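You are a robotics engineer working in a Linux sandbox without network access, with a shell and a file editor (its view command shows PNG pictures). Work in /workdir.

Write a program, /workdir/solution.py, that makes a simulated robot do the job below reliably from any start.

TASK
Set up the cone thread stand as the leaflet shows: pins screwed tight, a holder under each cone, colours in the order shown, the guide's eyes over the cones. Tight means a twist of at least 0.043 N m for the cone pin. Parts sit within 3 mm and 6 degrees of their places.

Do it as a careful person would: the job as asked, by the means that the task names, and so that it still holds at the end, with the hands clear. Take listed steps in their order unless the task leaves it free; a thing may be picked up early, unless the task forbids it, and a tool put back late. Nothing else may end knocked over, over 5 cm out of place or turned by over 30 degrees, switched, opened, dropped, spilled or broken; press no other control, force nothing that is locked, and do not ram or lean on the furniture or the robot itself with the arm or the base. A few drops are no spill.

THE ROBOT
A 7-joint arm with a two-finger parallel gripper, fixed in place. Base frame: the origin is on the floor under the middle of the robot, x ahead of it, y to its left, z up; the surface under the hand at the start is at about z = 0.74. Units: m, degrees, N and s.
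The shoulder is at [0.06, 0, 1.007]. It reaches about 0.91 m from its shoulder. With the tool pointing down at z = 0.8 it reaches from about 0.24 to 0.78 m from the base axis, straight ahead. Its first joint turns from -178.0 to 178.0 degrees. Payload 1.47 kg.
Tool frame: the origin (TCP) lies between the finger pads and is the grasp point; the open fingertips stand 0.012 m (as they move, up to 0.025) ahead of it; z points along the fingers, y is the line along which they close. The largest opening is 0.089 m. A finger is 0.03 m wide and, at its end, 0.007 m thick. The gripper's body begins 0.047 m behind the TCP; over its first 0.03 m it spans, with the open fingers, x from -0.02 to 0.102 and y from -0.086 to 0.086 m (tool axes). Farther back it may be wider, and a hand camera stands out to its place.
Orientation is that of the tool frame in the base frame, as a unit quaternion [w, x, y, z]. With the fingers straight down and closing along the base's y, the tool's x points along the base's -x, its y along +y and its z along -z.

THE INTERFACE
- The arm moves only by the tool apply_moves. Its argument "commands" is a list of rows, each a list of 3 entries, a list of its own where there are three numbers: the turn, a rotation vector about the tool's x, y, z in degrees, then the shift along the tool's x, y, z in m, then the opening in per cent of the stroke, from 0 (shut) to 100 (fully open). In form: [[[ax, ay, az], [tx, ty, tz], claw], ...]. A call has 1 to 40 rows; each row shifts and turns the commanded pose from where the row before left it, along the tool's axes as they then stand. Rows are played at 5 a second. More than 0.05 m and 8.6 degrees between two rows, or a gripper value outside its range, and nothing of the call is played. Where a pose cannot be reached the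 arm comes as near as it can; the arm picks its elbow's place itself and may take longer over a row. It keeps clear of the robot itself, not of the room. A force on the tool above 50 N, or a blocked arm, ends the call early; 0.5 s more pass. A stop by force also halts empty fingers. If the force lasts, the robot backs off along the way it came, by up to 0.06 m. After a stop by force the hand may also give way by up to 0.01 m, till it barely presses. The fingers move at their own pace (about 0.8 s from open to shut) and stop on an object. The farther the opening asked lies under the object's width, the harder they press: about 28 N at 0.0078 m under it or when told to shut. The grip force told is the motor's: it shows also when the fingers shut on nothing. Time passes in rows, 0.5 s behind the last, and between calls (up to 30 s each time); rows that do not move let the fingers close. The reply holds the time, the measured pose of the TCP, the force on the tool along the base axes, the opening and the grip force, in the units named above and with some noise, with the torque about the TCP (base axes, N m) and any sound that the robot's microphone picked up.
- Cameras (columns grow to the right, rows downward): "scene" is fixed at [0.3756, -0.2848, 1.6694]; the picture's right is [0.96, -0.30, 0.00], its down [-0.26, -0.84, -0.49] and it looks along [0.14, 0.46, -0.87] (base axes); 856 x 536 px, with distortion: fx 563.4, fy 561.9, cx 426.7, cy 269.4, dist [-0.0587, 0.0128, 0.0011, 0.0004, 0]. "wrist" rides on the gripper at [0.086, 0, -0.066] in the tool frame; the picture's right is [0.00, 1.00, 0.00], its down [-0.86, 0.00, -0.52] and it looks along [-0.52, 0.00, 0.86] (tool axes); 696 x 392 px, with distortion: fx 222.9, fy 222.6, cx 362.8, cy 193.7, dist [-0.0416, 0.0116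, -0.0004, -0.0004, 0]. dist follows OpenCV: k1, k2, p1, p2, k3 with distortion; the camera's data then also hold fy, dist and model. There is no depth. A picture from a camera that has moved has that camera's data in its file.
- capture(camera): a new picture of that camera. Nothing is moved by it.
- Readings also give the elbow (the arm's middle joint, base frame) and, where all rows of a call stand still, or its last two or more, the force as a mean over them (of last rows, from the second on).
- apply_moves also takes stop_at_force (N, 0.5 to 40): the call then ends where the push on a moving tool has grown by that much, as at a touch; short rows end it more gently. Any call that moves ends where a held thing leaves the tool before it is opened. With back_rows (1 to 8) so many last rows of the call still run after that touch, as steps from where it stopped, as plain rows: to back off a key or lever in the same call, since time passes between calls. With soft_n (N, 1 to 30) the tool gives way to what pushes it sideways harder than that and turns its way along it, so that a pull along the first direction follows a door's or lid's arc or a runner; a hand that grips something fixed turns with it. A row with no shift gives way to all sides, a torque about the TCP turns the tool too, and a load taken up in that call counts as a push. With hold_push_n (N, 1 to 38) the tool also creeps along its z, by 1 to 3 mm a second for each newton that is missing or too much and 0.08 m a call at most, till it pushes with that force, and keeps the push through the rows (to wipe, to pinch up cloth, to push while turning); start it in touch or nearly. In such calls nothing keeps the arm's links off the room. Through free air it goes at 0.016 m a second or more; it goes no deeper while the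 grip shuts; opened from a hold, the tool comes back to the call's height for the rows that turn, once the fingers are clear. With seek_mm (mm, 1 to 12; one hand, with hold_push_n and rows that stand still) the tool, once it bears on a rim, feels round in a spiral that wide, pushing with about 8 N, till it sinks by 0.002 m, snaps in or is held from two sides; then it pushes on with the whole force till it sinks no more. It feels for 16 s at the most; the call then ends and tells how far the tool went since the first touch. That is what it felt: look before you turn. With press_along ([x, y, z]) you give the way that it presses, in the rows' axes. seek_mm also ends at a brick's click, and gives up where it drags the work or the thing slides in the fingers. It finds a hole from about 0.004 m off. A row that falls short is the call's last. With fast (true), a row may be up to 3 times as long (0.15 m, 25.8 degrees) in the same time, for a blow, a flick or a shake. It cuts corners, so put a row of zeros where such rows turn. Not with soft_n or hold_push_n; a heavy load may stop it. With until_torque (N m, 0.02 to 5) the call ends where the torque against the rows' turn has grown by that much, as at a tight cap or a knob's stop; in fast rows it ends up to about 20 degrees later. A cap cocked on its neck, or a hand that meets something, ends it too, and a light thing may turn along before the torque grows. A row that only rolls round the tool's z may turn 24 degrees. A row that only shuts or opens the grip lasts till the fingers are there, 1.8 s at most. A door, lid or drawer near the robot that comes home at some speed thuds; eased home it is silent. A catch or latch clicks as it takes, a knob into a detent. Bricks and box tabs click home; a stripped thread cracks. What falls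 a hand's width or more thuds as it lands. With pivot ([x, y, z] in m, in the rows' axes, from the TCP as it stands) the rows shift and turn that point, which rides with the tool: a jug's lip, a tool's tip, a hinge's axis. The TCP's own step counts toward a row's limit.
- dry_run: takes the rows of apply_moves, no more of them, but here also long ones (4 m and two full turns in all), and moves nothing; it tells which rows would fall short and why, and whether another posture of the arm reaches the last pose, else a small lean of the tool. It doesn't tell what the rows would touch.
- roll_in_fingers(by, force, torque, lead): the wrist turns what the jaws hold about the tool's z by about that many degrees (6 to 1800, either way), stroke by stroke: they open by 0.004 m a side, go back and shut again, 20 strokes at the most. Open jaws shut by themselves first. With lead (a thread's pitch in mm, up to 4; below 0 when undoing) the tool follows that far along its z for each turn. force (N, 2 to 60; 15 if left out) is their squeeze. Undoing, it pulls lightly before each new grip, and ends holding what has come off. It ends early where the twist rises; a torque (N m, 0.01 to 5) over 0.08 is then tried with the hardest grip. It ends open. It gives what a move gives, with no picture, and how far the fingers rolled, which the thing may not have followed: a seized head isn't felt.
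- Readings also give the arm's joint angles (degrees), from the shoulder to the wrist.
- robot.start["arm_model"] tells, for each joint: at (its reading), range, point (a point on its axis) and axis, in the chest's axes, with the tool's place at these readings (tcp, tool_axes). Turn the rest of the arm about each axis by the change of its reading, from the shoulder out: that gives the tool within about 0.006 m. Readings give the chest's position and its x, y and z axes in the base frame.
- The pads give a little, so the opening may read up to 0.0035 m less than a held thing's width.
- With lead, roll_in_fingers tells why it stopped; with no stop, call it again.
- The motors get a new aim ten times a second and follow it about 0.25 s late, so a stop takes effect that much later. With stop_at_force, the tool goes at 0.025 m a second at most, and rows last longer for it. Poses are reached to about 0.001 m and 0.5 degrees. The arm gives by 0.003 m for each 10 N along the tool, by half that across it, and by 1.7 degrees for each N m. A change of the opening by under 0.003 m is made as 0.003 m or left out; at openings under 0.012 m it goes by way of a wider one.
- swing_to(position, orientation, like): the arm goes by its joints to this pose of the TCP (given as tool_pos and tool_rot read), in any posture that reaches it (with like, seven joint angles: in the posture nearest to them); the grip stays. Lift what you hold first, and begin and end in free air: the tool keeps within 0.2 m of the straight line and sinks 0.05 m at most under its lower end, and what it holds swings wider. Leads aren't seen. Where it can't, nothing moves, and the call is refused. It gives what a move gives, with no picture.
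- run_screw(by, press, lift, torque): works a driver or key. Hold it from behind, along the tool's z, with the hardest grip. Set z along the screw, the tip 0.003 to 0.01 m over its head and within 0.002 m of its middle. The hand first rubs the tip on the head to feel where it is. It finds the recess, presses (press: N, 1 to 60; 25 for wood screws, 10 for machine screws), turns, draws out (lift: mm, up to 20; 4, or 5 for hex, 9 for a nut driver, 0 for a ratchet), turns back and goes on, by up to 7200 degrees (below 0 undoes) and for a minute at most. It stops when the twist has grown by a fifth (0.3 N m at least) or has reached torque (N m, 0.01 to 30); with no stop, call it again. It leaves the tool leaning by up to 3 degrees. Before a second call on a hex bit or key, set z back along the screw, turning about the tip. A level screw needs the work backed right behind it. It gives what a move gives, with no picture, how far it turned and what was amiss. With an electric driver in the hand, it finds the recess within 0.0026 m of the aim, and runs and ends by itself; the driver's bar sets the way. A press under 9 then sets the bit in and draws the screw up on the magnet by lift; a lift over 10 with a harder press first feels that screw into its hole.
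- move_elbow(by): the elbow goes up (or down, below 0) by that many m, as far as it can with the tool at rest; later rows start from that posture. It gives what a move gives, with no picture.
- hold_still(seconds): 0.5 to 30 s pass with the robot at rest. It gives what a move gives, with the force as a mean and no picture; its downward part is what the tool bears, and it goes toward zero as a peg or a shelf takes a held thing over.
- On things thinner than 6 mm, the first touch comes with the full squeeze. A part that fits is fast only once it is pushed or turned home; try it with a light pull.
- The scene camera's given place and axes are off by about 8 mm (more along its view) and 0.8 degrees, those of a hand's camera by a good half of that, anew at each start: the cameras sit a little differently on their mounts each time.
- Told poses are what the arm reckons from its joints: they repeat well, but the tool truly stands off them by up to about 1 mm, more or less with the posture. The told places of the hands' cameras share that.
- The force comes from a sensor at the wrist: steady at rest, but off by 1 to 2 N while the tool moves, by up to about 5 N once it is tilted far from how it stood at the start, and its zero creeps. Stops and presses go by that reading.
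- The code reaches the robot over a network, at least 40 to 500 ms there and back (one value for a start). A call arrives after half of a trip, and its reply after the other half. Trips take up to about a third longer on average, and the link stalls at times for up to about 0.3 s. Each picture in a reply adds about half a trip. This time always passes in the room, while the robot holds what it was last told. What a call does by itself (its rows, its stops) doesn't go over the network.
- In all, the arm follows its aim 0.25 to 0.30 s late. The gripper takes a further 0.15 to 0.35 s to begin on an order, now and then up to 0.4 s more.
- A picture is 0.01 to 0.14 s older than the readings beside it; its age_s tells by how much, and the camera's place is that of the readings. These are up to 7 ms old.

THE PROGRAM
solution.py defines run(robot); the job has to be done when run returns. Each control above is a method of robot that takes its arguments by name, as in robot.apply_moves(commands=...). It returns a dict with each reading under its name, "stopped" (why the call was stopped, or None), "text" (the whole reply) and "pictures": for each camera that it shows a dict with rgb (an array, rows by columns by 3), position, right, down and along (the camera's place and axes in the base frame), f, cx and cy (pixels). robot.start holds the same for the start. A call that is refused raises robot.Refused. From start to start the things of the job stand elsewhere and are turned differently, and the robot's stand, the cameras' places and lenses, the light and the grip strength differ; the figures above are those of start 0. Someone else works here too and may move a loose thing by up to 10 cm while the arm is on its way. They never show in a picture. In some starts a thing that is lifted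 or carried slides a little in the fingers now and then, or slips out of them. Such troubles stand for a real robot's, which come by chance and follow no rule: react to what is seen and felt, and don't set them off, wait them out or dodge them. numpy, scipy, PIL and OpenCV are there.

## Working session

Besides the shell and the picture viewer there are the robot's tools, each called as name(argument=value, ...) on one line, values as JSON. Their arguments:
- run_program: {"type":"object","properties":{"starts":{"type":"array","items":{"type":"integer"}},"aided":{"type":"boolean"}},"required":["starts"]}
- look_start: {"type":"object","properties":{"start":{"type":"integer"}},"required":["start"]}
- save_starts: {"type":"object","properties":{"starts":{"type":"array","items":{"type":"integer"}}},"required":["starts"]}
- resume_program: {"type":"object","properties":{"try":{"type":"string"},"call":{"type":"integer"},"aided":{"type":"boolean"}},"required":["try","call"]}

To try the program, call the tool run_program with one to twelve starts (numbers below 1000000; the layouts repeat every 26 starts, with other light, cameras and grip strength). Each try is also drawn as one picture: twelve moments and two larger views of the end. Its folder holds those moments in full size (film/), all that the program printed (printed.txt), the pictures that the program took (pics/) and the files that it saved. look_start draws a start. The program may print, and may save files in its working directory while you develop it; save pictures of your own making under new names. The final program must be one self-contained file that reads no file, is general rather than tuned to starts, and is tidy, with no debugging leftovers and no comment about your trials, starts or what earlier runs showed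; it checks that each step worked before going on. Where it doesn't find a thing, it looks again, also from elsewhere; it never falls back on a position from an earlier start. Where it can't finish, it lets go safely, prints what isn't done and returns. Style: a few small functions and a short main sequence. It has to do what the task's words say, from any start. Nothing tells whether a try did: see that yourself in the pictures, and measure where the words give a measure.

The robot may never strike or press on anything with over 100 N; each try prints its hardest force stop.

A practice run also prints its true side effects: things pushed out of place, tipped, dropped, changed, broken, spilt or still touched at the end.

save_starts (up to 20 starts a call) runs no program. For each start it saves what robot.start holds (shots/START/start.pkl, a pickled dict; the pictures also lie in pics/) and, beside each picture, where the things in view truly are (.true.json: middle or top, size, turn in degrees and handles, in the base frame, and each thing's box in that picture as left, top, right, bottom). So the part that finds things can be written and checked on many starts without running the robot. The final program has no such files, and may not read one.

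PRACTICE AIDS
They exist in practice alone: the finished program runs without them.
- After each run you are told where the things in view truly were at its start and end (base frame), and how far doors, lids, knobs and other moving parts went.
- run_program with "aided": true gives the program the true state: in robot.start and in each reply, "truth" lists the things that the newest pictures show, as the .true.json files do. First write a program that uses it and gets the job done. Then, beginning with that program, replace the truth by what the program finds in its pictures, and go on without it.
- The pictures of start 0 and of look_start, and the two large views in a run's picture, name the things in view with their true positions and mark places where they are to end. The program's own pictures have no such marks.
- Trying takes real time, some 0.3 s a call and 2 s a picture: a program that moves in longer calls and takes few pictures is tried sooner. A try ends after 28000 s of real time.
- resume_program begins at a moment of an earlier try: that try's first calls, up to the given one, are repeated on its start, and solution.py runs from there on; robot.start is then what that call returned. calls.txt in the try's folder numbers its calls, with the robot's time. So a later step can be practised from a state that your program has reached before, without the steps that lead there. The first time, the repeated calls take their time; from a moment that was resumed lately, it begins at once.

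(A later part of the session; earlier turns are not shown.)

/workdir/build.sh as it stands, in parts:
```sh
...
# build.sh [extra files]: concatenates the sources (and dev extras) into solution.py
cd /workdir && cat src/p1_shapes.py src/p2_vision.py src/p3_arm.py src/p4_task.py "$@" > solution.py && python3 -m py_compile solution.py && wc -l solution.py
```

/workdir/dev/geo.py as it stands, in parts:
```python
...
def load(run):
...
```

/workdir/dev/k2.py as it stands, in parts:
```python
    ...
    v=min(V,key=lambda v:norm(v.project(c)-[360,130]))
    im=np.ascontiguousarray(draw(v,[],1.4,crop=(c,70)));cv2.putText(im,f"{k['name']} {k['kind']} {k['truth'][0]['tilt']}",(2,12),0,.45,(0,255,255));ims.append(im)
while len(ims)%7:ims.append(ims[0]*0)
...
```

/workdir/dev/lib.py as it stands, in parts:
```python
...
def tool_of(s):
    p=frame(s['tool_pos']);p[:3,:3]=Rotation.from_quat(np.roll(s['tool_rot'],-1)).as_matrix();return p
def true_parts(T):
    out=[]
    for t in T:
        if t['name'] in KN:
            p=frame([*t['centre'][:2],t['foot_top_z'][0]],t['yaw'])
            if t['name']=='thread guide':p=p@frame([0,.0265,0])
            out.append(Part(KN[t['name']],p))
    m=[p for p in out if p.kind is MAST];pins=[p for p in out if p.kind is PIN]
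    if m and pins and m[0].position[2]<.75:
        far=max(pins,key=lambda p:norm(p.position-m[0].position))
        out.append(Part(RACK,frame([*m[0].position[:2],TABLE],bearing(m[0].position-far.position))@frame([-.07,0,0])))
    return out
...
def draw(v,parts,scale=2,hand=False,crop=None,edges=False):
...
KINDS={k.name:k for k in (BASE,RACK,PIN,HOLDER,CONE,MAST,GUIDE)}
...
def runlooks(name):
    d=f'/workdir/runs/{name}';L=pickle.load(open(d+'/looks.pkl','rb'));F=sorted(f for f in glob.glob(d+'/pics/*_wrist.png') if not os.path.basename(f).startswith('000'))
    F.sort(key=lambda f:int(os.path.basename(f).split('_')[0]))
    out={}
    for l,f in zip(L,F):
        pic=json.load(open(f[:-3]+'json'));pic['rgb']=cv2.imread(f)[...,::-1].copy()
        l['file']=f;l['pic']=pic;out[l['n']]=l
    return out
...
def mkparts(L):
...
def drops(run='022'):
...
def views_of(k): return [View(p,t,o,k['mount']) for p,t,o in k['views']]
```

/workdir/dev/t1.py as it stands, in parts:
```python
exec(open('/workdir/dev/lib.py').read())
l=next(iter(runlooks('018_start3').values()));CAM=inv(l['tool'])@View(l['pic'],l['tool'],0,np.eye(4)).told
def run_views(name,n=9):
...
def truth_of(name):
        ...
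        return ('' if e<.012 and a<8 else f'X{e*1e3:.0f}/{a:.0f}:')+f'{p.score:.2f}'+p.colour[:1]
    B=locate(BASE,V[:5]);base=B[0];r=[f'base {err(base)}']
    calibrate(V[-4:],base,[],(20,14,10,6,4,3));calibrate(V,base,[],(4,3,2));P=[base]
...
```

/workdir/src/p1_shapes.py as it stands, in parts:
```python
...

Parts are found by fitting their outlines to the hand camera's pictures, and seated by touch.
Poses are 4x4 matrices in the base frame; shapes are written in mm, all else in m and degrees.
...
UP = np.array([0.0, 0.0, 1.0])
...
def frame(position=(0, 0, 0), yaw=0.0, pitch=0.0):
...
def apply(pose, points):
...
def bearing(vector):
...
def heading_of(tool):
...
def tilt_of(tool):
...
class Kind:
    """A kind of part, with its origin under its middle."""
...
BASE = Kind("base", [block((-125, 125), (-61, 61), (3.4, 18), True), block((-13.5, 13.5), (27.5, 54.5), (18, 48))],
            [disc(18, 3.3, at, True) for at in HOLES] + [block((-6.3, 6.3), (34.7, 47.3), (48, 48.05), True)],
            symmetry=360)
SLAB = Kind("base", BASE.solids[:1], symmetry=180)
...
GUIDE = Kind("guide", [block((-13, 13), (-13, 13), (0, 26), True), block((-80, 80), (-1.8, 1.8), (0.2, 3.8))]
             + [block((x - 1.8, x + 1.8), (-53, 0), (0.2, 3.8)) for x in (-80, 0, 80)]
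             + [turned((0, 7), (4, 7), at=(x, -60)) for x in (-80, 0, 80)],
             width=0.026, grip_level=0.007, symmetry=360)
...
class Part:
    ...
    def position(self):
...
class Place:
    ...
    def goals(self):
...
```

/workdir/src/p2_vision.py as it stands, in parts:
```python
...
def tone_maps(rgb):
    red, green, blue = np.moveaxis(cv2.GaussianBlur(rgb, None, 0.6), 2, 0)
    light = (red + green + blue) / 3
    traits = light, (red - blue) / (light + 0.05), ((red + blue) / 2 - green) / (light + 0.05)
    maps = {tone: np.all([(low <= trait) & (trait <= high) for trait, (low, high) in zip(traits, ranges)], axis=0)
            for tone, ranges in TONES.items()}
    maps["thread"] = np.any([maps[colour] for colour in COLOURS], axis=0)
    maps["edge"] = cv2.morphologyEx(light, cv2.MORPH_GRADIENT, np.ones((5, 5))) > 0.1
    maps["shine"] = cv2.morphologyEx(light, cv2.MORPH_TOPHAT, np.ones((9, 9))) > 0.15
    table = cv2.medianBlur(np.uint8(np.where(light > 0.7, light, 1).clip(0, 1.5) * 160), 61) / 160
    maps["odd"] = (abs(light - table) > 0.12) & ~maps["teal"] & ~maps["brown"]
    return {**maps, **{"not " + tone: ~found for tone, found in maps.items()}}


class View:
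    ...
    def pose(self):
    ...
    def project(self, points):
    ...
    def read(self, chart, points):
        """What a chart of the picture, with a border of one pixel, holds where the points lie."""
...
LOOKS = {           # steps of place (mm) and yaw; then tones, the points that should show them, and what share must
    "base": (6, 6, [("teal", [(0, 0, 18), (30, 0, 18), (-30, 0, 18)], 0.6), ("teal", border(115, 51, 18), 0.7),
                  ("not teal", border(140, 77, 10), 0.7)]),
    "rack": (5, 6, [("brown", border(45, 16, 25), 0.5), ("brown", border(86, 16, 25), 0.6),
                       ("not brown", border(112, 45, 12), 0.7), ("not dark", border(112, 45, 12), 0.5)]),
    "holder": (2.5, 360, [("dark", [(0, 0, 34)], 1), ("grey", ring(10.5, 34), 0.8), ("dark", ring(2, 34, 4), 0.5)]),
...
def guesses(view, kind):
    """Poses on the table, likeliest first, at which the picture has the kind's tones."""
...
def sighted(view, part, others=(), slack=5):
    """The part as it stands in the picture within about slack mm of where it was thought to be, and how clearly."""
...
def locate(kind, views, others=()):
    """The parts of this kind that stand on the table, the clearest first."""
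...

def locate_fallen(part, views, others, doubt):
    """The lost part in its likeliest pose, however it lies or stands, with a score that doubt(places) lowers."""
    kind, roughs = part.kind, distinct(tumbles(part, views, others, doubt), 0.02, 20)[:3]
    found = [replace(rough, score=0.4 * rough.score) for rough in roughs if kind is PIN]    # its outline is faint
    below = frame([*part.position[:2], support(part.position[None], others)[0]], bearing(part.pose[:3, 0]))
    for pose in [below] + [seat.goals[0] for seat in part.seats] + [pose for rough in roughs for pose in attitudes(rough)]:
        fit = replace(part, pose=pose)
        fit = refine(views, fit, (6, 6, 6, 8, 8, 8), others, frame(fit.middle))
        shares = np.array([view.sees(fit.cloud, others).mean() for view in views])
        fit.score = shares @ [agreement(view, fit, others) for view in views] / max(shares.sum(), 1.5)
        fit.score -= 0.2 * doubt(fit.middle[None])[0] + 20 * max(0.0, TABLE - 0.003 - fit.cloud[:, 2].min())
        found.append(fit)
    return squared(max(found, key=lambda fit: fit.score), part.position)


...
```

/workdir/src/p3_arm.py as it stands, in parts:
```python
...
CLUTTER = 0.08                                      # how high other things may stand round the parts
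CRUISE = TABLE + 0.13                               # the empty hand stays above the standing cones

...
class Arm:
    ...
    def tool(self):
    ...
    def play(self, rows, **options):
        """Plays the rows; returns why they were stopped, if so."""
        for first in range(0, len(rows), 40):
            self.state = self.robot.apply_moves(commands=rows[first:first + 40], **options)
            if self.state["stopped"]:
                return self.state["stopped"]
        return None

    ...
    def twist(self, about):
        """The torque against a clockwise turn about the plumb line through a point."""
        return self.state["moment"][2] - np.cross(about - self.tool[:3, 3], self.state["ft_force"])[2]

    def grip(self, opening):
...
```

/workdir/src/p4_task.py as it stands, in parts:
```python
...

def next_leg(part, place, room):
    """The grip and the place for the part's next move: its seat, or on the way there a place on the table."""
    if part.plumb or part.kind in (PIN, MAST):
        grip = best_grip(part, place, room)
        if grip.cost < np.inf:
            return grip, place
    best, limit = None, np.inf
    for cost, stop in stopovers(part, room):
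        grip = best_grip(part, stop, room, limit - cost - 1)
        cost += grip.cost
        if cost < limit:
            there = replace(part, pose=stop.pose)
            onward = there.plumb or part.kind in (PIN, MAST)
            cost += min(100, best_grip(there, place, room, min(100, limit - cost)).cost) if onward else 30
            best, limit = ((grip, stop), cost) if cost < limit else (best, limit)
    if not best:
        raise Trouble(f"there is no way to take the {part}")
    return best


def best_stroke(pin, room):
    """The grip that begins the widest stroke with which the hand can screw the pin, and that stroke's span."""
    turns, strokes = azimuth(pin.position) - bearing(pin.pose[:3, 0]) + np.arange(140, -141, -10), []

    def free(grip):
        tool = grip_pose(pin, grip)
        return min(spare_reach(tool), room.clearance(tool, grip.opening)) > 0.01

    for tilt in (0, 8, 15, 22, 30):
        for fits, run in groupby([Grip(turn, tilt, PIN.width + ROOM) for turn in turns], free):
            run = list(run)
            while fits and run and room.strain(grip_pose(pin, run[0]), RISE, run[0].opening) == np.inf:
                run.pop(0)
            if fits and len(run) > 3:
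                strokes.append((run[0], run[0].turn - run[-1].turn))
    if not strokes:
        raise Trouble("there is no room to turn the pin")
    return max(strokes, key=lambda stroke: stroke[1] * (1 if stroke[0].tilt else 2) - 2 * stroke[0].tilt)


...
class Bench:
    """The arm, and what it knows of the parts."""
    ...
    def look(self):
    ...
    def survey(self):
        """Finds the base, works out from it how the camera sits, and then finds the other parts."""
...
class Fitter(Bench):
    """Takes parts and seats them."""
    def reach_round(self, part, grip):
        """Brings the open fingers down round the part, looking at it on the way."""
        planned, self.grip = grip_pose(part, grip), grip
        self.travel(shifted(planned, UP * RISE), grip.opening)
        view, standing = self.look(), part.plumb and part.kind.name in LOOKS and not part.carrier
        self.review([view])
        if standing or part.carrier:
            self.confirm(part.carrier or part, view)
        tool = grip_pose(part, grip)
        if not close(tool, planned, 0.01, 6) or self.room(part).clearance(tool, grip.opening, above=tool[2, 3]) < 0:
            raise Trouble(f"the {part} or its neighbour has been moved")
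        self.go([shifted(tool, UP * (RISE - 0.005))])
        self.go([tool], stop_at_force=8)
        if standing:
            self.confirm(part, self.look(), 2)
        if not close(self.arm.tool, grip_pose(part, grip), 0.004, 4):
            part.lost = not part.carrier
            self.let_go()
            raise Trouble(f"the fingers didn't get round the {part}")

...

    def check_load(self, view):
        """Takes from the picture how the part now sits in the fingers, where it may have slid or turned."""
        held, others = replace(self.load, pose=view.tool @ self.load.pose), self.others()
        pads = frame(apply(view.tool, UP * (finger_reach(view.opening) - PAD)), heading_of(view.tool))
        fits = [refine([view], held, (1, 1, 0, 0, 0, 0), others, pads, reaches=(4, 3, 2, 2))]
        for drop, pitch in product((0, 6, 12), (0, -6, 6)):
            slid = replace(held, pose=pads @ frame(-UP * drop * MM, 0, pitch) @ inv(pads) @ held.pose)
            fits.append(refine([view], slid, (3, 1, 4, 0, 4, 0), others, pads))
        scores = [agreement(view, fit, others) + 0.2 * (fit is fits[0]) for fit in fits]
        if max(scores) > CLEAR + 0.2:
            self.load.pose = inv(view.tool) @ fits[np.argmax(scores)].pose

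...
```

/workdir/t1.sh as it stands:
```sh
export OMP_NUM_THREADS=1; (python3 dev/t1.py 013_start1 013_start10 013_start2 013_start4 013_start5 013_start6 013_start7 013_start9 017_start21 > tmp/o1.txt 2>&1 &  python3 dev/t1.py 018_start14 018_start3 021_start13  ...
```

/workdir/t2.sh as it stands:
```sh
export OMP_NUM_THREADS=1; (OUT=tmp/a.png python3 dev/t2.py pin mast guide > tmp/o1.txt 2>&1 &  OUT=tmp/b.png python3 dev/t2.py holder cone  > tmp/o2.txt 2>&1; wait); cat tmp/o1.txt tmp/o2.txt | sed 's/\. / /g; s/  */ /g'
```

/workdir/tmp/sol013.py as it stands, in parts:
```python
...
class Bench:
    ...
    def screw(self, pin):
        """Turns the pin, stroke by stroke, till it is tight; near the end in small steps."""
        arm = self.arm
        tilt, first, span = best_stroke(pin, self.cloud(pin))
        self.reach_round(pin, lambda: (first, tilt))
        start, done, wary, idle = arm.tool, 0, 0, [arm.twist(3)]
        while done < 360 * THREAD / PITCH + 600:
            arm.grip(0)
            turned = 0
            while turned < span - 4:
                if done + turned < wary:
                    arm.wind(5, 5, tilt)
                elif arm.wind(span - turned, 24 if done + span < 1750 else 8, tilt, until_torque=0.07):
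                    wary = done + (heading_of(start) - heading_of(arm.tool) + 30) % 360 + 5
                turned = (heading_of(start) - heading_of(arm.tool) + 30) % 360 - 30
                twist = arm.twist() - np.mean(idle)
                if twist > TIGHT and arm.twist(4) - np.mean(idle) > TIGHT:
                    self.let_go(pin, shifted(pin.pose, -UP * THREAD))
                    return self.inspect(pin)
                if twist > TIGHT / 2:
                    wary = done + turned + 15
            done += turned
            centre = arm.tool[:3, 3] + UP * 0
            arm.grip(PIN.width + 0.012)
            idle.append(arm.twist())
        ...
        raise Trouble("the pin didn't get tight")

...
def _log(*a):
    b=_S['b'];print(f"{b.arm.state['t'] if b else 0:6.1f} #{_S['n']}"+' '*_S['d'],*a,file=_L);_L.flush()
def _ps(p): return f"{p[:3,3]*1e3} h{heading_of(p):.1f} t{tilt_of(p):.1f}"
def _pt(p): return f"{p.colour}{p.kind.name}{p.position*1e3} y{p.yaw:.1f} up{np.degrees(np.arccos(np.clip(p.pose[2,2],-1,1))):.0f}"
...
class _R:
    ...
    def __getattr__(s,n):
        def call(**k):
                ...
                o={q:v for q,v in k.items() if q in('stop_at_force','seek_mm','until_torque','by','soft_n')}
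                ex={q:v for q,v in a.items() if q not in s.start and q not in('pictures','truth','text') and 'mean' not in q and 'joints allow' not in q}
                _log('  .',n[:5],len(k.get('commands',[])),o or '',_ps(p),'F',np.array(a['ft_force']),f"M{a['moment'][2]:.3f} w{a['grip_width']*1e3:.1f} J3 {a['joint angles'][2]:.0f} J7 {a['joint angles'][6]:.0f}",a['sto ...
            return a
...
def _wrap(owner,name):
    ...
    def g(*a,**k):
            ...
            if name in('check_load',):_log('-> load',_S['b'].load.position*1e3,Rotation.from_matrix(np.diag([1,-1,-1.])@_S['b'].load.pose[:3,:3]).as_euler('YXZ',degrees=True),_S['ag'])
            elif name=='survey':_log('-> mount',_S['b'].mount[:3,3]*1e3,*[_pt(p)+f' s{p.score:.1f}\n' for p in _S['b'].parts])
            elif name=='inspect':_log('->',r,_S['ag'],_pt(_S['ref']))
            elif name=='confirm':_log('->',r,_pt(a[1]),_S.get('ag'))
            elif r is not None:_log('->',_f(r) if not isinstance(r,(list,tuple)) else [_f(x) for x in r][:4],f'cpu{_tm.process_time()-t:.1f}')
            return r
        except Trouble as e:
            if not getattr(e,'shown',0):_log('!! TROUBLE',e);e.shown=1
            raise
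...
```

View /workdir/start0/pics/000_scene.png

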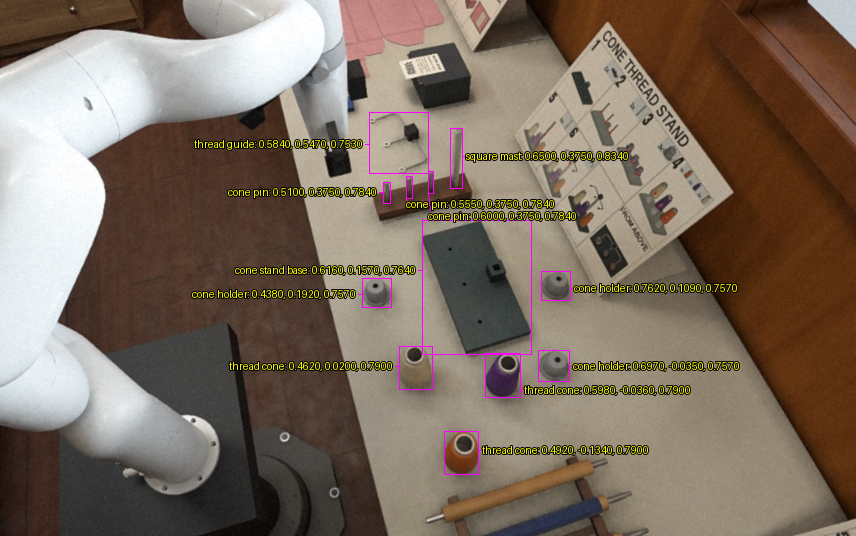

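```bash
cd /workdir && cat > dev/hook.py <<'EOF'


# DEV HOOKS
import pickle as _pk, time as _tm, traceback as _tb
np.set_printoptions(precision=1,suppress=True,linewidth=250)
_L=open('log.txt','w');_looks=[];_S={'d':0,'b':None,'n':0,'ags':[]}
def _log(*a):
    b=_S['b'];print(f"{b.arm.state['t'] if b else 0:6.1f} #{_S['n']}"+' '*_S['d'],*a,file=_L);_L.flush()
def _ps(p): return f"{p[:3,3]*1e3} h{heading_of(p):.1f} t{tilt_of(p):.1f}"
def _pt(p): return f"{p.colour}{p.kind.name}{p.position*1e3} y{bearing(p.pose[:3,0]):.1f} up{np.degrees(np.arccos(np.clip(p.pose[2,2],-1,1))):.0f}"+(' LOST' if p.lost else '')
def _f(a):
    if isinstance(a,Part):return _pt(a)
    if isinstance(a,Place):return 'place'+_pt(Part(Kind.__new__(Kind),a.goals[0])) if 0 else f"place{a.goals[0][:3,3]*1e3}{'' if a.carrier else ' table up%.0f y%.0f'%(np.degrees(np.arccos(np.clip(a.pose[2,2],-1,1))),bearing(np.cross(a.pose[:3,1],UP)))}"
    if isinstance(a,Grip):return f"grip(turn{a.turn:.0f} t{a.tilt} o{a.opening*1e3:.0f} s{a.skew} c{a.cost:.1f})"
    if isinstance(a,np.ndarray):return _ps(a) if a.shape==(4,4) else str(a*1e3) if a.shape==(3,) else '.'
    return a.name if isinstance(a,Kind) else f'{a:.3f}' if isinstance(a,float) else str(a) if isinstance(a,(int,str,tuple,bool,np.bool_,np.integer)) else '.'
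def _pl(P): return [(p.kind.name,p.pose.copy(),p.colour,p.carrier and p.carrier.kind.name) for p in P]
class _R:
    def __init__(s,r): s.r=r;s.start=r.start;s.Refused=r.Refused
    def __getattr__(s,n):
        def call(**k):
            try:a=getattr(s.r,n)(**k)
            except s.Refused as e:
                _log('!! REFUSED',n,str(e)[:200]);raise
            _S['n']+=1
            if n=='capture':
                b=_S['b'];_looks.append(dict(n=_S['n'],tool=b.arm.tool,opening=b.arm.opening,mount=b.mount,truth=a.get('truth'),load=b.load and (b.load.kind.name,b.load.pose.copy()),parts=_pl(b.parts),lost=[p.lost for p in b.parts],bare=b.bare.copy(),camera=k['camera']))
                _pk.dump(_looks,open('looks.pkl','wb'))
            elif 'tool_pos' in a:
                p=frame(a['tool_pos']);p[:3,:3]=Rotation.from_quat(np.roll(a['tool_rot'],-1)).as_matrix()
                o={q:v for q,v in k.items() if q in('stop_at_force','seek_mm','until_torque','by','soft_n')}
                ex={q:v for q,v in a.items() if q not in s.start and q not in('pictures','truth','text') and 'mean' not in q and 'joints allow' not in q}
                _log('  .',n[:5],len(k.get('commands',[])),o or '',_ps(p),'F',np.array(a['ft_force']),f"M{a['moment'][2]:.3f} w{a['grip_width']*1e3:.1f} g{a['finger_force']:.0f} J3 {a['joint angles'][2]:.0f} J7 {a['joint angles'][6]:.0f}",a['stopped'] or '',ex or '')
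            return a
        return call
def _wrap(owner,name):
    f=owner[name] if isinstance(owner,dict) else getattr(owner,name)
    def g(*a,**k):
        if name=='search':_S.setdefault('tr',[]).append((_S['n'],'search '+a[1].kind.name))
        _log(name,*[_f(x) for x in a if not isinstance(x,(Bench,View,Room))]);_S['d']+=1;t=_tm.process_time()
        try:
            b=_S['b'];l0=b.load and b.load.pose.copy();P0=[(p.pose.copy(),p.lost) for p in b.parts]
            r=f(*a,**k)
            if name in('check_load',):
                w=b.arm.tool@b.load.pose;w0=b.arm.tool@l0
                _log('-> load moved',(w[:3,3]-w0[:3,3])*1e3,f'lean {np.degrees(np.arccos(min(1,w[2,2]))):.1f} y{b.load.position[1]*1e3:.1f}',_S['ags'][-10:],[(t['centre'],t['foot_top_z'],t['tilt']) for t in _looks[-1]['truth'] or [] if norm(np.array(t['centre'][:2])-apply(w,UP*b.load.kind.height/2)[:2])<.04 and b.load.kind.name in t['name'].split()[-1] and abs(t['centre'][2]-apply(w,UP*b.load.kind.height/2)[2])<.03],'est mid',apply(w,UP*b.load.kind.height/2)*1e3)
            elif name=='stroke':_log('->',(r*100).round())
            elif name=='lower':_log(f'-> {r*1e3:.1f}')
            elif name=='survey':_log('-> mount',b.mount[:3,3]*1e3,'; '.join(_pt(p) for p in b.parts))
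            elif name=='review':_log('->',[_pt(p)+f' by {norm(p.position-q[:3,3])*1e3:.0f}' for p,(q,l) in zip(b.parts,P0) if not p.carrier and (l!=p.lost or norm(p.position-q[:3,3])>.003)],f'cpu{_tm.process_time()-t:.1f}')
            elif name=='sits':_log('->',r,_S['ag'],_pt(_S['ref']))
            elif name=='confirm':_log('->',_pt(a[1]),_S.get('ag'))
            elif name in('scan','locate_fallen'):_log('->',_pt(r),f'score {r.score:.2f} mid',r.middle*1e3,[(t['centre'],t['tilt']) for t in _looks[-1]['truth'] or [] if r.kind.name in t['name'].split()[-1] and norm(t['centre']-r.middle)<.1],f'cpu{_tm.process_time()-t:.1f}')
            elif name=='search':_log('->',_pt(a[1]),a[1].carrier)
            elif r is not None:_log('->',_f(r) if not isinstance(r,(list,tuple)) else [_f(x) for x in r][:4],f'cpu{_tm.process_time()-t:.1f}')
            return r
        except Trouble as e:
            if not getattr(e,'shown',0):_log('!! TROUBLE',e,_S.get('ag'));e.shown=1;_S.setdefault('tr',[]).append((_S['n'],str(e)))
            raise
        finally:_S['d']-=1
    owner.__setitem__(name,g) if isinstance(owner,dict) else setattr(owner,name,g)
for _c in (Bench,Fitter):
  for _n in list(vars(_c)):
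    if _n[0]!='_' and callable(getattr(_c,_n)) and _n not in('others','room','look','update','travel','go','advance','pinch','circle'):_wrap(_c,_n)
for _n in('next_leg','best_stroke'):_wrap(globals(),_n)
_ag=agreement
def agreement(*a):
    r=_ag(*a);_S['ag']=round(float(r),2);_S['ref']=a[1];_S['ags']=_S['ags'][-20:]+[_S['ag']];return r
_init=Bench.__init__
def _i(s,r): _init(s,r);_S['b']=s
Bench.__init__=_i
_run=run
def run(robot):
    t=_tm.process_time()
    try:_run(_R(robot))
    except Exception as e:
        _log(_tb.format_exc() if not isinstance(e,Trouble) else 'END '+repr(e));print('EXC',repr(e)[:100]);robot.hold_still(seconds=2);_S['b'].look()
    print('cpu',round(_tm.process_time()-t),'troubles',_S.get('tr',[]))
EOF
cat >> dev/lib.py <<'EOF'
Part.yaw=property(lambda s:bearing(s.pose[:3,0]))
class FakeRobot:
    Refused=ValueError
    start={'tool_pos':[.4,.2,1.08],'tool_rot':[0,0,1,0],'grip_width':.0887}
EOF
python3 - <<'EOF'
import re
s=open('/workdir/dev/t1.py').read()
s=s[:s.index("    B=locate(BASE,V[:5])")]+'''    b=Fitter(FakeRobot);it=iter(V)
    b.look=lambda:next(it);b.travel=b.arm.swing=b.arm.follow=lambda *a,**k:None
    _l=locate;seen={}
    def loc(kind,views,others=()):
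        r=_l(kind,views,others);seen[kind.name+str(len(kind.solids))]=r;return r
    globals()['locate']=loc
    try:b.survey()
    except Trouble as e:print(e)
    globals()['locate']=_l
    print(name,' | '.join(k+' '+' '.join(map(err,F)) for k,F in seen.items()),'LOST',[str(p) for p in b.parts if p.lost],'worst',max(min(norm(q.position-p.position) for q in T if q.kind.name==p.kind.name) for p in b.parts if any(q.kind.name==p.kind.name for q in T)).round(4),f'{time.time()-t:.0f}s',flush=True)
'''
open('/workdir/dev/t1.py','w').write(s)
EOF
sh t1.sh
```

```text
013_start1 base1 X1/179:1.81 | base2 2.28 | rack5 3.68 X44/0:0.81 X51/179:0.58 | cone2 3.52o 2.51c 2.37p | holder2 3.48 2.58 1.56 | guide8 1.77 LOST [] worst 0.0022 19s
013_start10 base1 X1/179:1.84 X51/179:0.54 | base2 2.12 | rack5 3.54 X50/180:0.39 X45/0:0.33 | cone2 3.47o 2.94p 2.52c | holder2 3.86 2.33 2.32 | guide8 1.97 LOST [] worst 0.0017 21s
013_start2 base1 X1/180:1.25 X46/179:0.15 | base2 2.03 | rack5 2.72 | cone2 3.22o 1.65p 1.37c | holder2 3.49 3.38 2.53 | guide8 0.96 LOST [] worst 0.0031 17s
013_start4 base1 2.37 X41/179:0.86 X48/1:0.56 | base2 2.07 | rack5 3.50 X50/180:0.50 | cone2 2.40p 2.35o 1.48c | holder2 3.48 2.97 2.10 | guide8 2.14 LOST [] worst 0.0021 18s
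013_start5 base1 X1/179:3.23 X39/0:1.08 | base2 2.24 | rack5 3.29 X51/180:0.39 | cone2 3.41p 2.97o 1.97c | holder2 2.37 2.14 2.04 | guide8 1.87 LOST [] worst 0.0023 18s
013_start6 base1 X1/180:1.84 X44/0:0.23 | base2 2.31 | rack5 3.02 X49/180:0.50 | cone2 3.24o 2.75c 2.51p | holder2 3.36 2.49 2.39 | guide8 1.48 LOST [] worst 0.0038 17s
013_start7 base1 X1/179:1.03 X23/179:0.32 | base2 2.37 | rack5 3.63 X50/180:0.77 X44/0:0.36 | cone2 2.66o 2.50p 1.94c | holder2 3.59 2.35 2.26 | guide8 1.30 LOST [] worst 0.0023 19s
013_start9 base1 X2/179:2.03 X40/179:1.07 | base2 1.82 | rack5 3.27 X49/180:0.33 | cone2 3.06p 2.50o 1.84c | holder2 4.44 3.44 1.74 | guide8 1.48 LOST [] worst 0.0016 17s
Traceback (most recent call last):
  File "/workdir/dev/t1.py", line 31, in <module>
    try:b.survey()
        ~~~~~~~~^^
  File "/workdir/src/p4_task.py", line 206, in survey
    views.append(self.look())
                 ~~~~~~~~~^^
  File "/workdir/dev/t1.py", line 26, in <lambda>
    b.look=lambda:next(it);b.travel=b.arm.swing=b.arm.follow=lambda *a,**k:None
                  ~~~~^^^^
StopIteration
018_start14 base1 2.85 X53/0:0.86 X36/180:0.80 | base2 2.35 | rack5 3.42 X51/180:0.88 | cone2 2.30o 1.93p 1.23c | holder2 3.13 2.46 0.97 | guide8 1.45 LOST [] worst 0.0022 20s
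018_start3 base1 2.54 X35/180:0.91 | base2 2.37 | rack5 3.83 X45/0:0.90 X44/0:0.57 | cone2 3.97p 2.81o 2.69c | holder2 2.82 2.57 2.25 | guide8 1.87 LOST [] worst 0.0025 22s
021_start13 base1 2.37 X35/180:0.96 | base2 2.27 | rack5 3.61 X51/180:0.82 X44/0:0.58 | cone2 3.84o 2.13p 1.54c | holder2 2.87 2.25 2.13 | guide8 1.91 LOST [] worst 0.0018 20s
022_start11 base1 1.57 X58/179:0.67 | base2 1.28 | rack5 2.64 | cone2 3.46o 2.52p 0.90c | holder2 3.15 2.97 2.06 | guide8 1.13 LOST [] worst 0.0016 19s
022_start12 base1 X0/180:1.53 X46/0:0.52 X55/180:0.35 X110/179:0.17 | base2 2.30 | rack5 3.66 X50/180:0.81 X44/0:0.80 | cone2 3.83o 3.01p 1.53c | holder2 3.88 2.94 2.11 | guide8 1.55 LOST [] worst 0.0012 19s
022_start16 base1 X2/180:3.14 X41/180:0.70 X66/180:0.59 | base2 2.35 | rack5 3.15 X48/0:0.39 | cone2 4.13o 3.24p 1.49c | holder2 3.49 2.85 2.51 | guide8 1.22 LOST [] worst 0.0044 17s
022_start17 base1 X1/180:2.22 | base2 2.47 | rack5 4.08 X50/180:0.83 X45/0:0.68 | cone2 3.82o 2.61p 1.33c | holder2 3.41 2.91 2.49 | guide8 1.63 LOST [] worst 0.0017 18s
022_start8 base1 2.58 X47/0:0.75 | base2 2.49 | rack5 3.49 X51/180:1.10 X43/0:1.01 | cone2 3.24o 2.89p 1.86c | holder2 2.85 2.53 2.41 | guide8 2.06 LOST [] worst 0.0014 19s
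012_start0 base1 2.13 X36/0:0.53 | base2 2.36 | rack5 3.65 X51/179:0.81 X44/0:0.66 | cone2 3.71p 2.54o 1.92c | holder2 3.43 3.38 2.17 | guide8 1.29 LOST [] worst 0.0036 16s
```

```bash
cd /workdir && ls runs/017_start21 runs/017_start21/pics | head -40; cat > dev/k3.py <<'EOF'
import sys;sys.argv=sys.argv[:1]
exec(open('/workdir/dev/t1.py').read().split("if __name__")[0])
V=run_views('017_start21');T=truth_of('017_start21')
print(len(V),[v.eye for v in V]);print([ (p.kind.name,p.position) for p in T if p.kind is BASE])
for v in V[:5]:
    print([(round(sighted(v,Part(SLAB,p),slack=8).score,2),p[:3,3]) for p in guesses(v,SLAB)])
cv2.imwrite('tmp/a.png',np.vstack([np.hstack([draw(v,[],1) for v in V[i:i+2]]) for i in (0,2)]))
EOF
python3 dev/k3.py
```

```text
runs/017_start21:
pics

runs/017_start21/pics:
000_scene.json
000_scene.png
000_wrist.json
000_wrist.png
0 []
[('base', array([0.628, 0.31 , 0.74 ]))]Traceback (most recent call last):
  File "/workdir/dev/k3.py", line 7, in <module>
    cv2.imwrite('tmp/a.png',np.vstack([np.hstack([draw(v,[],1) for v in V[i:i+2]]) for i in (0,2)]))
                                       ~~~~~~~~~^^^^^^^^^^^^^^^^^^^^^^^^^^^^^^^^^^
    return _nx.concatenate(arrs, 1, dtype=dtype, casting=casting)
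           ~~~~~~~~~~~~~~~^^^^^^^^^^^^^^^^^^^^^^^^^^^^^^^^^^^^^^^
ValueError: need at least one array to concatenate
```

```bash
cd /workdir && sed -i 's/ 017_start21//' t1.sh && cat > dev/t2.py <<'EOF'
exec(open('/workdir/dev/lib.py').read())
np.set_printoptions(precision=0,suppress=True,linewidth=200)
ims=[];D=sorted(drops(),key=lambda k:k['kind'])
FIRST={}
for k in drops():FIRST.setdefault(k['name'].split('.')[0],k)
for i,k in enumerate(D):
    if sys.argv[1:] and k['kind'] not in sys.argv[1:] and k['name'] not in sys.argv[1:]:continue
    V=views_of(k);c=np.array(k['truth'][0]['centre']);P=mkparts(k['parts']);kind=KINDS[k['kind']];t=time.time()
    B=ConvexHull(np.vstack([p.cloud for p in mkparts(FIRST[k['name'].split('.')[0]]['parts'])])[:,:2]).equations
    def doubt(pl):return ((pl[:,:2]@B[:,:2].T+B[:,2]).max(1)*6).clip(0,.5)+norm((pl-k['at'])[:,:2],axis=1)
    if k['name'].startswith('11.'):
        f=locate(BASE,V)
        if f:P[0].pose=f[0].pose
    f=f"tmp/fall_{k['name'].split('.')[0]}.pkl";old=pickle.load(open(f,'rb')) if os.path.exists(f) else {}
    P+=[Part(KINDS[n],p) for j,(n,p) in old.items() if j<int(k['name'].split('.')[1])]
    F=[p for p in (locate(kind,V,P) if kind.name in LOOKS else []) if p.colour==k['colour'] and p.score>.25 and all(norm(p.position-q.position)>.02 for q in P) and norm((p.position-k['at'])[:2])<.3]
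    how='standing' if F else 'fallen'
    F=F[:1] or [locate_fallen(Part(kind,frame(k['at'],k['truth'][0]['yaw']+3),k['colour']),V,P,doubt)]
    def e(p):return (apply(p.pose,[0,-.0265*(kind is GUIDE),kind.height/2])-c)*1e3
    def d(p):return f"{p.score:.2f} {e(p)} {np.degrees(np.arccos(p.pose[2,2])):.0f} y{bearing(p.pose[:3,2]):.0f}"
    good=F and norm(e(F[0]))<7
    print('ok ' if good else 'BAD',k['name'],k['kind'],k['truth'][0]['tilt'],how,'|',d(F[0]),f'{time.time()-t:.0f}s',flush=True)
    if good:
        old=pickle.load(open(f,'rb')) if os.path.exists(f) else {};old[int(k['name'].split('.')[1])]=(k['kind'],F[0].pose);pickle.dump(old,open(f,'wb'))
    v=min(V,key=lambda v:norm(v.project(c)-[360,130]))
    im=np.ascontiguousarray(draw(v,F[:1],2,crop=(c,55)));cv2.putText(im,f"{k['name']} {k['kind']} {k['truth'][0]['tilt']}",(2,12),0,.45,(0,255,255));ims.append(im)
while len(ims)%6:ims.append(ims[0]*0)
cv2.imwrite(os.environ.get('OUT','tmp/a.png'),np.vstack([np.hstack(ims[i:i+6]) for i in range(0,len(ims),6)]))
EOF
sh t2.sh
```

```text
ok 11.5 guide 90 fallen | 0.67 [1 1 2.] 90 y-56 5s
BAD 12.0 guide 8 standing | 0.78 [ -0 -2 -11.] 0 y0 4s
ok 14.4 guide 17 fallen | 0.63 [-1 0 0.] 18 y99 6s
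ok 16.4 guide 0 standing | 1.70 [ 1 -2 0.] 0 y0 3s
ok 17.4 guide 7 fallen | 0.55 [ 0 -0 1.] 8 y101 5s
ok 8.3 guide 0 standing | 0.91 [-0 1 0.] 0 y0 4s
BAD 11.0 mast 99 fallen | 0.13 [ 30 -54 -17.] 90 y-49 3s
ok 12.3 mast 0 fallen | 0.70 [-0 -1 0.] 180 y127 2s
ok 14.3 mast 90 fallen | 0.88 [-1 -0 -1.] 90 y2 2s
ok 16.6 mast 90 fallen | 0.80 [-1 -3 -0.] 90 y-89 2s
ok 17.1 mast 90 fallen | 0.75 [-1 0 -0.] 90 y-163 2s
ok 8.4 mast 0 fallen | 0.73 [-1 -0 1.] 180 y-117 2s
ok 11.2 pin 90 fallen | 0.44 [0 1 1.] 90 y17 1s
ok 12.1 pin 90 fallen | 0.73 [-0 -0 2.] 90 y164 1s
ok 14.1 pin 90 fallen | 0.68 [-0 0 1.] 90 y37 1s
ok 16.0 pin 90 fallen | 0.59 [-0 -3 -1.] 90 y53 1s
ok 16.3 pin 90 fallen | 0.71 [-1 -1 1.] 90 y-166 1s
ok 17.2 pin 90 fallen | 0.73 [-0 0 0.] 90 y10 1s
ok 8.1 pin 90 fallen | 0.61 [-2 0 2.] 90 y-100 1s
ok 11.3 cone 0 standing | 0.84 [-1 1 -0.] 0 y0 1s
ok 11.4 cone 95 fallen | 0.69 [-0 1 1.] 95 y-115 3s
ok 12.4 cone 95 fallen | 0.68 [0 0 1.] 95 y7 3s
ok 16.1 cone 95 fallen | 0.58 [ 1 -2 -3.] 94 y55 4s
BAD 16.2 cone 0 fallen | 0.77 [ 39 55 -23.] 96 y3 5s
ok 17.0 cone 95 fallen | 0.64 [-1 1 -0.] 94 y162 3s
ok 8.2 cone 0 fallen | 0.92 [-0 -1 2.] 0 y0 4s
ok 12.2 holder 0 standing | 1.68 [-0 -0 0.] 0 y0 1s
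ok 14.0 holder 106 fallen | 0.50 [-1 -1 -1.] 106 y66 3s
ok 14.5 holder 108 fallen | 0.65 [-1 -1 0.] 107 y-12 4s
ok 16.5 holder 0 standing | 2.19 [-1 -2 0.] 0 y0 1s
ok 17.3 holder 27 fallen | 0.73 [ 0 -0 1.] 27 y-51 3s
ok 8.0 holder 0 fallen | 0.86 [-0 -0 1.] 0 y0 3s
```

```bash
cd /workdir && cat dev/t4.py; cat > dev/k4.py <<'EOF'
exec(open('/workdir/dev/lib.py').read())
rows=[]
for k in drops():
    if k['name'] in sys.argv[1:]:
        V=views_of(k);c=np.array(k['truth'][0]['centre']);print(k['name'],k['colour'],k['truth'],k['at'])
        rows.append(np.hstack([draw(v,[],1.5,crop=(c,110)) for v in V]))
cv2.imwrite('tmp/a.png',np.vstack(rows))
EOF
python3 dev/k4.py 16.2 11.0 12.0
```

```text
exec(open('/workdir/dev/lib.py').read())
np.set_printoptions(precision=0,suppress=True,linewidth=200)
rows=[]
for k in drops():
    if k['kind'] in sys.argv[1:] or k['name'] in sys.argv[1:]:
        t=k['truth'][0];c=np.array(t['centre']);print(k['name'],k['kind'],k['real'],(c-k['at']*[1,1,0]-UP*TABLE)*1e3,t['tilt'],t['yaw'],np.array(t['foot_top_z'])*1e3-740,np.array(t['size'])*1e3)
        r=[np.ascontiguousarray(draw(v,[],3,crop=(c,int(os.environ.get('W',45))))) for v in views_of(k)]
        cv2.putText(r[0],k['name'],(2,12),0,.45,(0,255,255));rows.append(np.hstack(r))
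cv2.imwrite('tmp/a.png',np.vstack(rows))
print(drops()[0]['truth'])
11.0  [{'name': 'square mast', 'centre': [0.39, 0.444, 0.76], 'size': [0.012, 0.012, 0.18], 'yaw': -53.0, 'tilt': 99, 'foot_top_z': [0.74, 0.781]}] [0.342 0.407 1.041]
12.0  [{'name': 'thread guide', 'centre': [0.533, 0.337, 0.764], 'size': [0.174, 0.079, 0.026], 'yaw': 80.0, 'tilt': 8, 'foot_top_z': [0.738, 0.791]}] [0.507 0.323 1.005]
16.2 purple [{'name': 'thread cone', 'centre': [0.478, -0.016, 0.79], 'size': [0.056, 0.056, 0.1], 'yaw': 122.0, 'tilt': 0, 'foot_top_z': [0.74, 0.84]}] [0.403 0.071 0.964]
```

View /workdir/tmp/a.png

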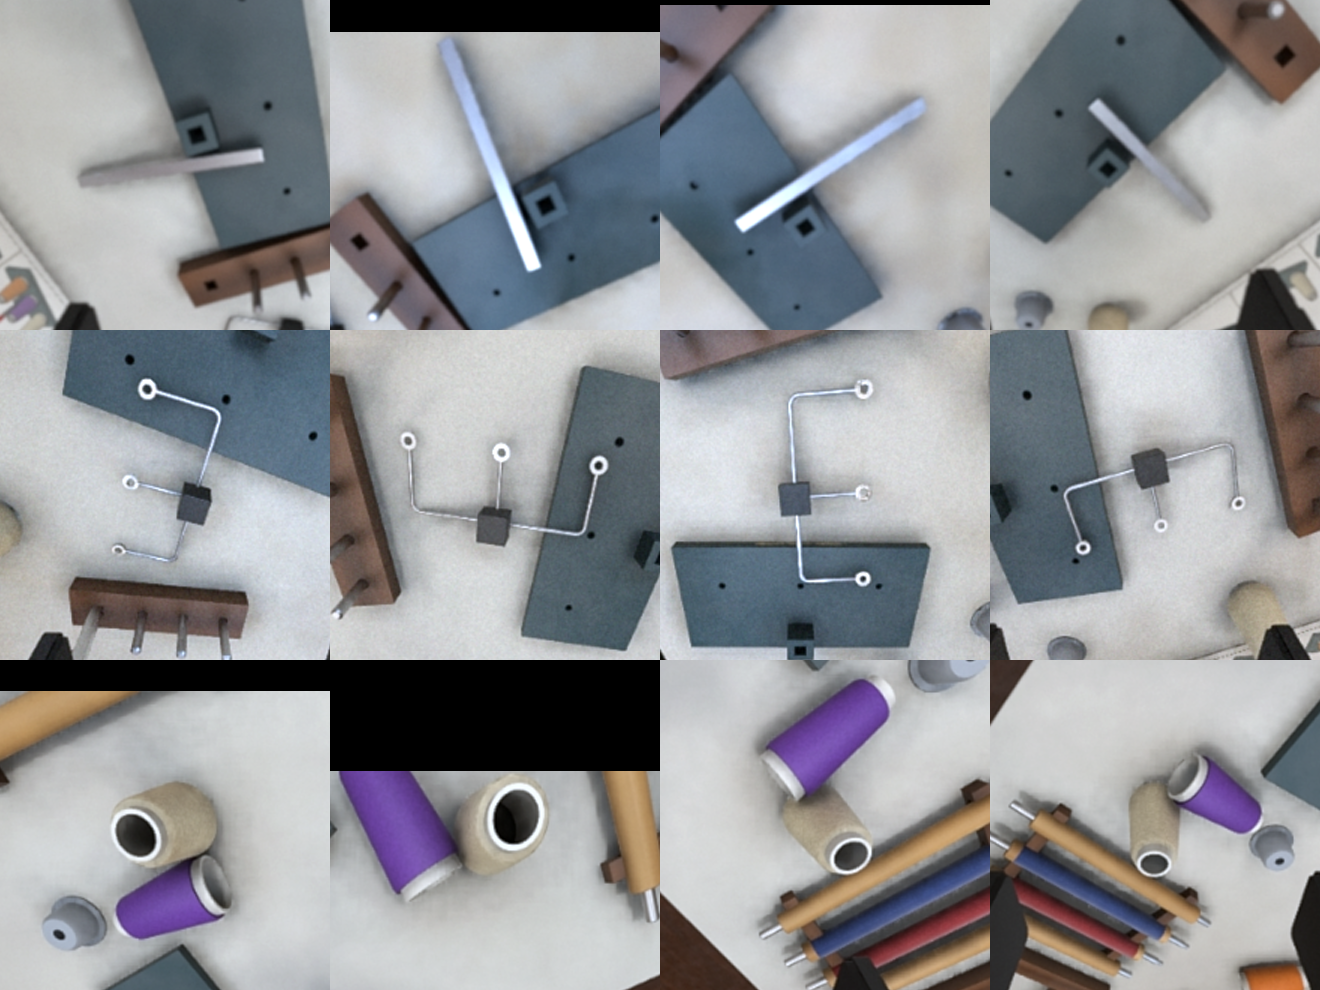

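```bash
cd /workdir && python3 - <<'EOF'
p='src/p2_vision.py';s=open(p).read()
s=s.replace('''    maps["odd"] = (abs(light - table) > 0.12) & ~maps["teal"] & ~maps["brown"]
''','''    on_base = cv2.morphologyEx(np.uint8(maps["teal"]), cv2.MORPH_CLOSE, np.ones((25, 25))) > 0
    maps["odd"] = ((abs(light - table) > 0.12) | on_base) & ~maps["teal"] & ~maps["brown"]
''')
open(p,'w').write(s)
p='dev/t2.py';s=open(p).read()
s=s.replace("F=F[:1] or [locate_fallen(Part(kind,frame(k['at'],k['truth'][0]['yaw']+3),k['colour']),V,P,doubt)]","F=[locate_fallen(F[0] if F else Part(kind,frame(k['at'],k['truth'][0]['yaw']+3),k['colour']),V,P,doubt)]")
open(p,'w').write(s)
EOF
sh t2.sh
```

```text
ok 11.5 guide 90 fallen | 0.67 [1 1 2.] 90 y-56 6s
ok 12.0 guide 8 standing | 0.75 [ 0 -0 1.] 9 y93 6s
ok 14.4 guide 17 fallen | 0.63 [-1 0 0.] 19 y100 6s
ok 16.4 guide 0 standing | 0.69 [ 1 -2 -1.] 0 y0 5s
ok 17.4 guide 7 fallen | 0.54 [ 0 -0 1.] 8 y107 6s
ok 8.3 guide 0 standing | 0.59 [ 0 1 -2.] 0 y0 6s
BAD 11.0 mast 99 fallen | 0.19 [-21 1 -8.] 92 y131 3s
ok 12.3 mast 0 fallen | 0.70 [-0 -1 0.] 180 y127 2s
ok 14.3 mast 90 fallen | 0.86 [-1 -0 -1.] 90 y2 2s
ok 16.6 mast 90 fallen | 0.81 [-1 -3 0.] 91 y-89 2s
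ok 17.1 mast 90 fallen | 0.77 [-1 0 -1.] 90 y-163 2s
ok 8.4 mast 0 fallen | 0.73 [-1 -0 1.] 180 y-117 2s
ok 11.2 pin 90 fallen | 0.44 [0 1 1.] 90 y17 2s
ok 12.1 pin 90 fallen | 0.73 [-0 -0 2.] 90 y164 1s
ok 14.1 pin 90 fallen | 0.68 [-0 0 1.] 90 y37 1s
ok 16.0 pin 90 fallen | 0.59 [-0 -3 -1.] 90 y53 1s
ok 16.3 pin 90 fallen | 0.71 [-1 -1 1.] 90 y-166 1s
ok 17.2 pin 90 fallen | 0.73 [-0 0 1.] 90 y10 1s
ok 8.1 pin 90 fallen | 0.61 [-2 0 2.] 90 y-100 1s
ok 11.3 cone 0 standing | 0.30 [-0 1 -5.] 0 y0 4s
ok 11.4 cone 95 fallen | 0.69 [-0 1 1.] 95 y-115 3s
ok 12.4 cone 95 fallen | 0.68 [ 0 -0 1.] 94 y7 3s
BAD 16.1 cone 95 fallen | 0.18 [-369 129 17.] 89 y-131 5s
BAD 16.2 cone 0 fallen | 0.77 [ 39 55 -23.] 96 y3 6s
ok 17.0 cone 95 fallen | 0.64 [-1 1 -0.] 94 y162 3s
ok 8.2 cone 0 fallen | 0.93 [-0 -1 2.] 0 y0 5s
ok 12.2 holder 0 standing | 0.65 [-0 0 1.] 0 y0 5s
ok 14.0 holder 106 fallen | 0.50 [-1 -1 -1.] 106 y66 4s
ok 14.5 holder 108 fallen | 0.64 [-1 -1 0.] 107 y-12 5s
ok 16.5 holder 0 standing | 0.80 [-0 -2 -0.] 0 y0 3s
ok 17.3 holder 27 fallen | 0.73 [ 0 -0 1.] 27 y-51 3s
ok 8.0 holder 0 fallen | 0.86 [-0 -0 1.] 0 y0 3s
```

```bash
cd /workdir && cat > dev/k5.py <<'EOF'
import sys;A=sys.argv[1:];sys.argv=sys.argv[:1]
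exec(open('/workdir/dev/t1.py').read().split("if __name__")[0])
out={}
for s in (8,11,12,14,16,17):
    name=f'022_start{s}';it=iter(run_views(name));b=Fitter(FakeRobot)
    b.look=lambda:next(it);b.travel=b.arm.swing=b.arm.follow=lambda *a,**k:None
    b.survey();k=next(k for k in drops() if k['name'].startswith(f'{s}.'))
    print(s,b.mount[:3,3]*1e3,k['mount'][:3,3]*1e3,np.degrees(Rotation.from_matrix((inv(b.mount)@k['mount'])[:3,:3]).as_rotvec()))
    out[s]=b.mount,b.base.pose
pickle.dump(out,open('tmp/mounts.pkl','wb'))
EOF
python3 dev/k5.py; python3 dev/k4.py 16.1 11.3 11.2
```

```text
8 [-3.091 -0.765  4.207] [-3.095 -0.759  4.209] [0.001 0.001 0.001]
11 [ 1.44   4.094 -5.021] [ 0.976  4.703 -5.11 ] [0.078 0.073 0.027]
12 [-2.217  1.099 -7.886] [-2.214  1.103 -7.886] [ 0.001 -0.001 -0.001]
14 [ 4.221  3.637 -3.42 ] [ 4.216  3.663 -3.417] [0.005 0.001 0.   ]
16 [0.255 2.51  1.391] [0.253 2.539 1.394] [ 0.005 -0.002  0.008]
17 [ 6.279 -2.511 -9.49 ] [ 6.279 -2.519 -9.49 ] [-0.001  0.     0.   ]
11.2  [{'name': 'cone pin', 'centre': [0.136, 0.395, 0.745], 'size': [0.01, 0.01, 0.081], 'yaw': -72.0, 'tilt': 90, 'foot_top_z': [0.738, 0.752]}] [0.232 0.438 0.941]
11.3 cream [{'name': 'thread cone', 'centre': [0.617, 0.377, 0.79], 'size': [0.056, 0.056, 0.1], 'yaw': -70.0, 'tilt': 0, 'foot_top_z': [0.74, 0.84]}] [0.61  0.373 0.889]
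16.1 orange [{'name': 'thread cone', 'centre': [0.838, -0.14, 0.764], 'size': [0.056, 0.056, 0.1], 'yaw': -2.0, 'tilt': 95, 'foot_top_z': [0.728, 0.8]}] [0.71  0.193 0.89 ]
```

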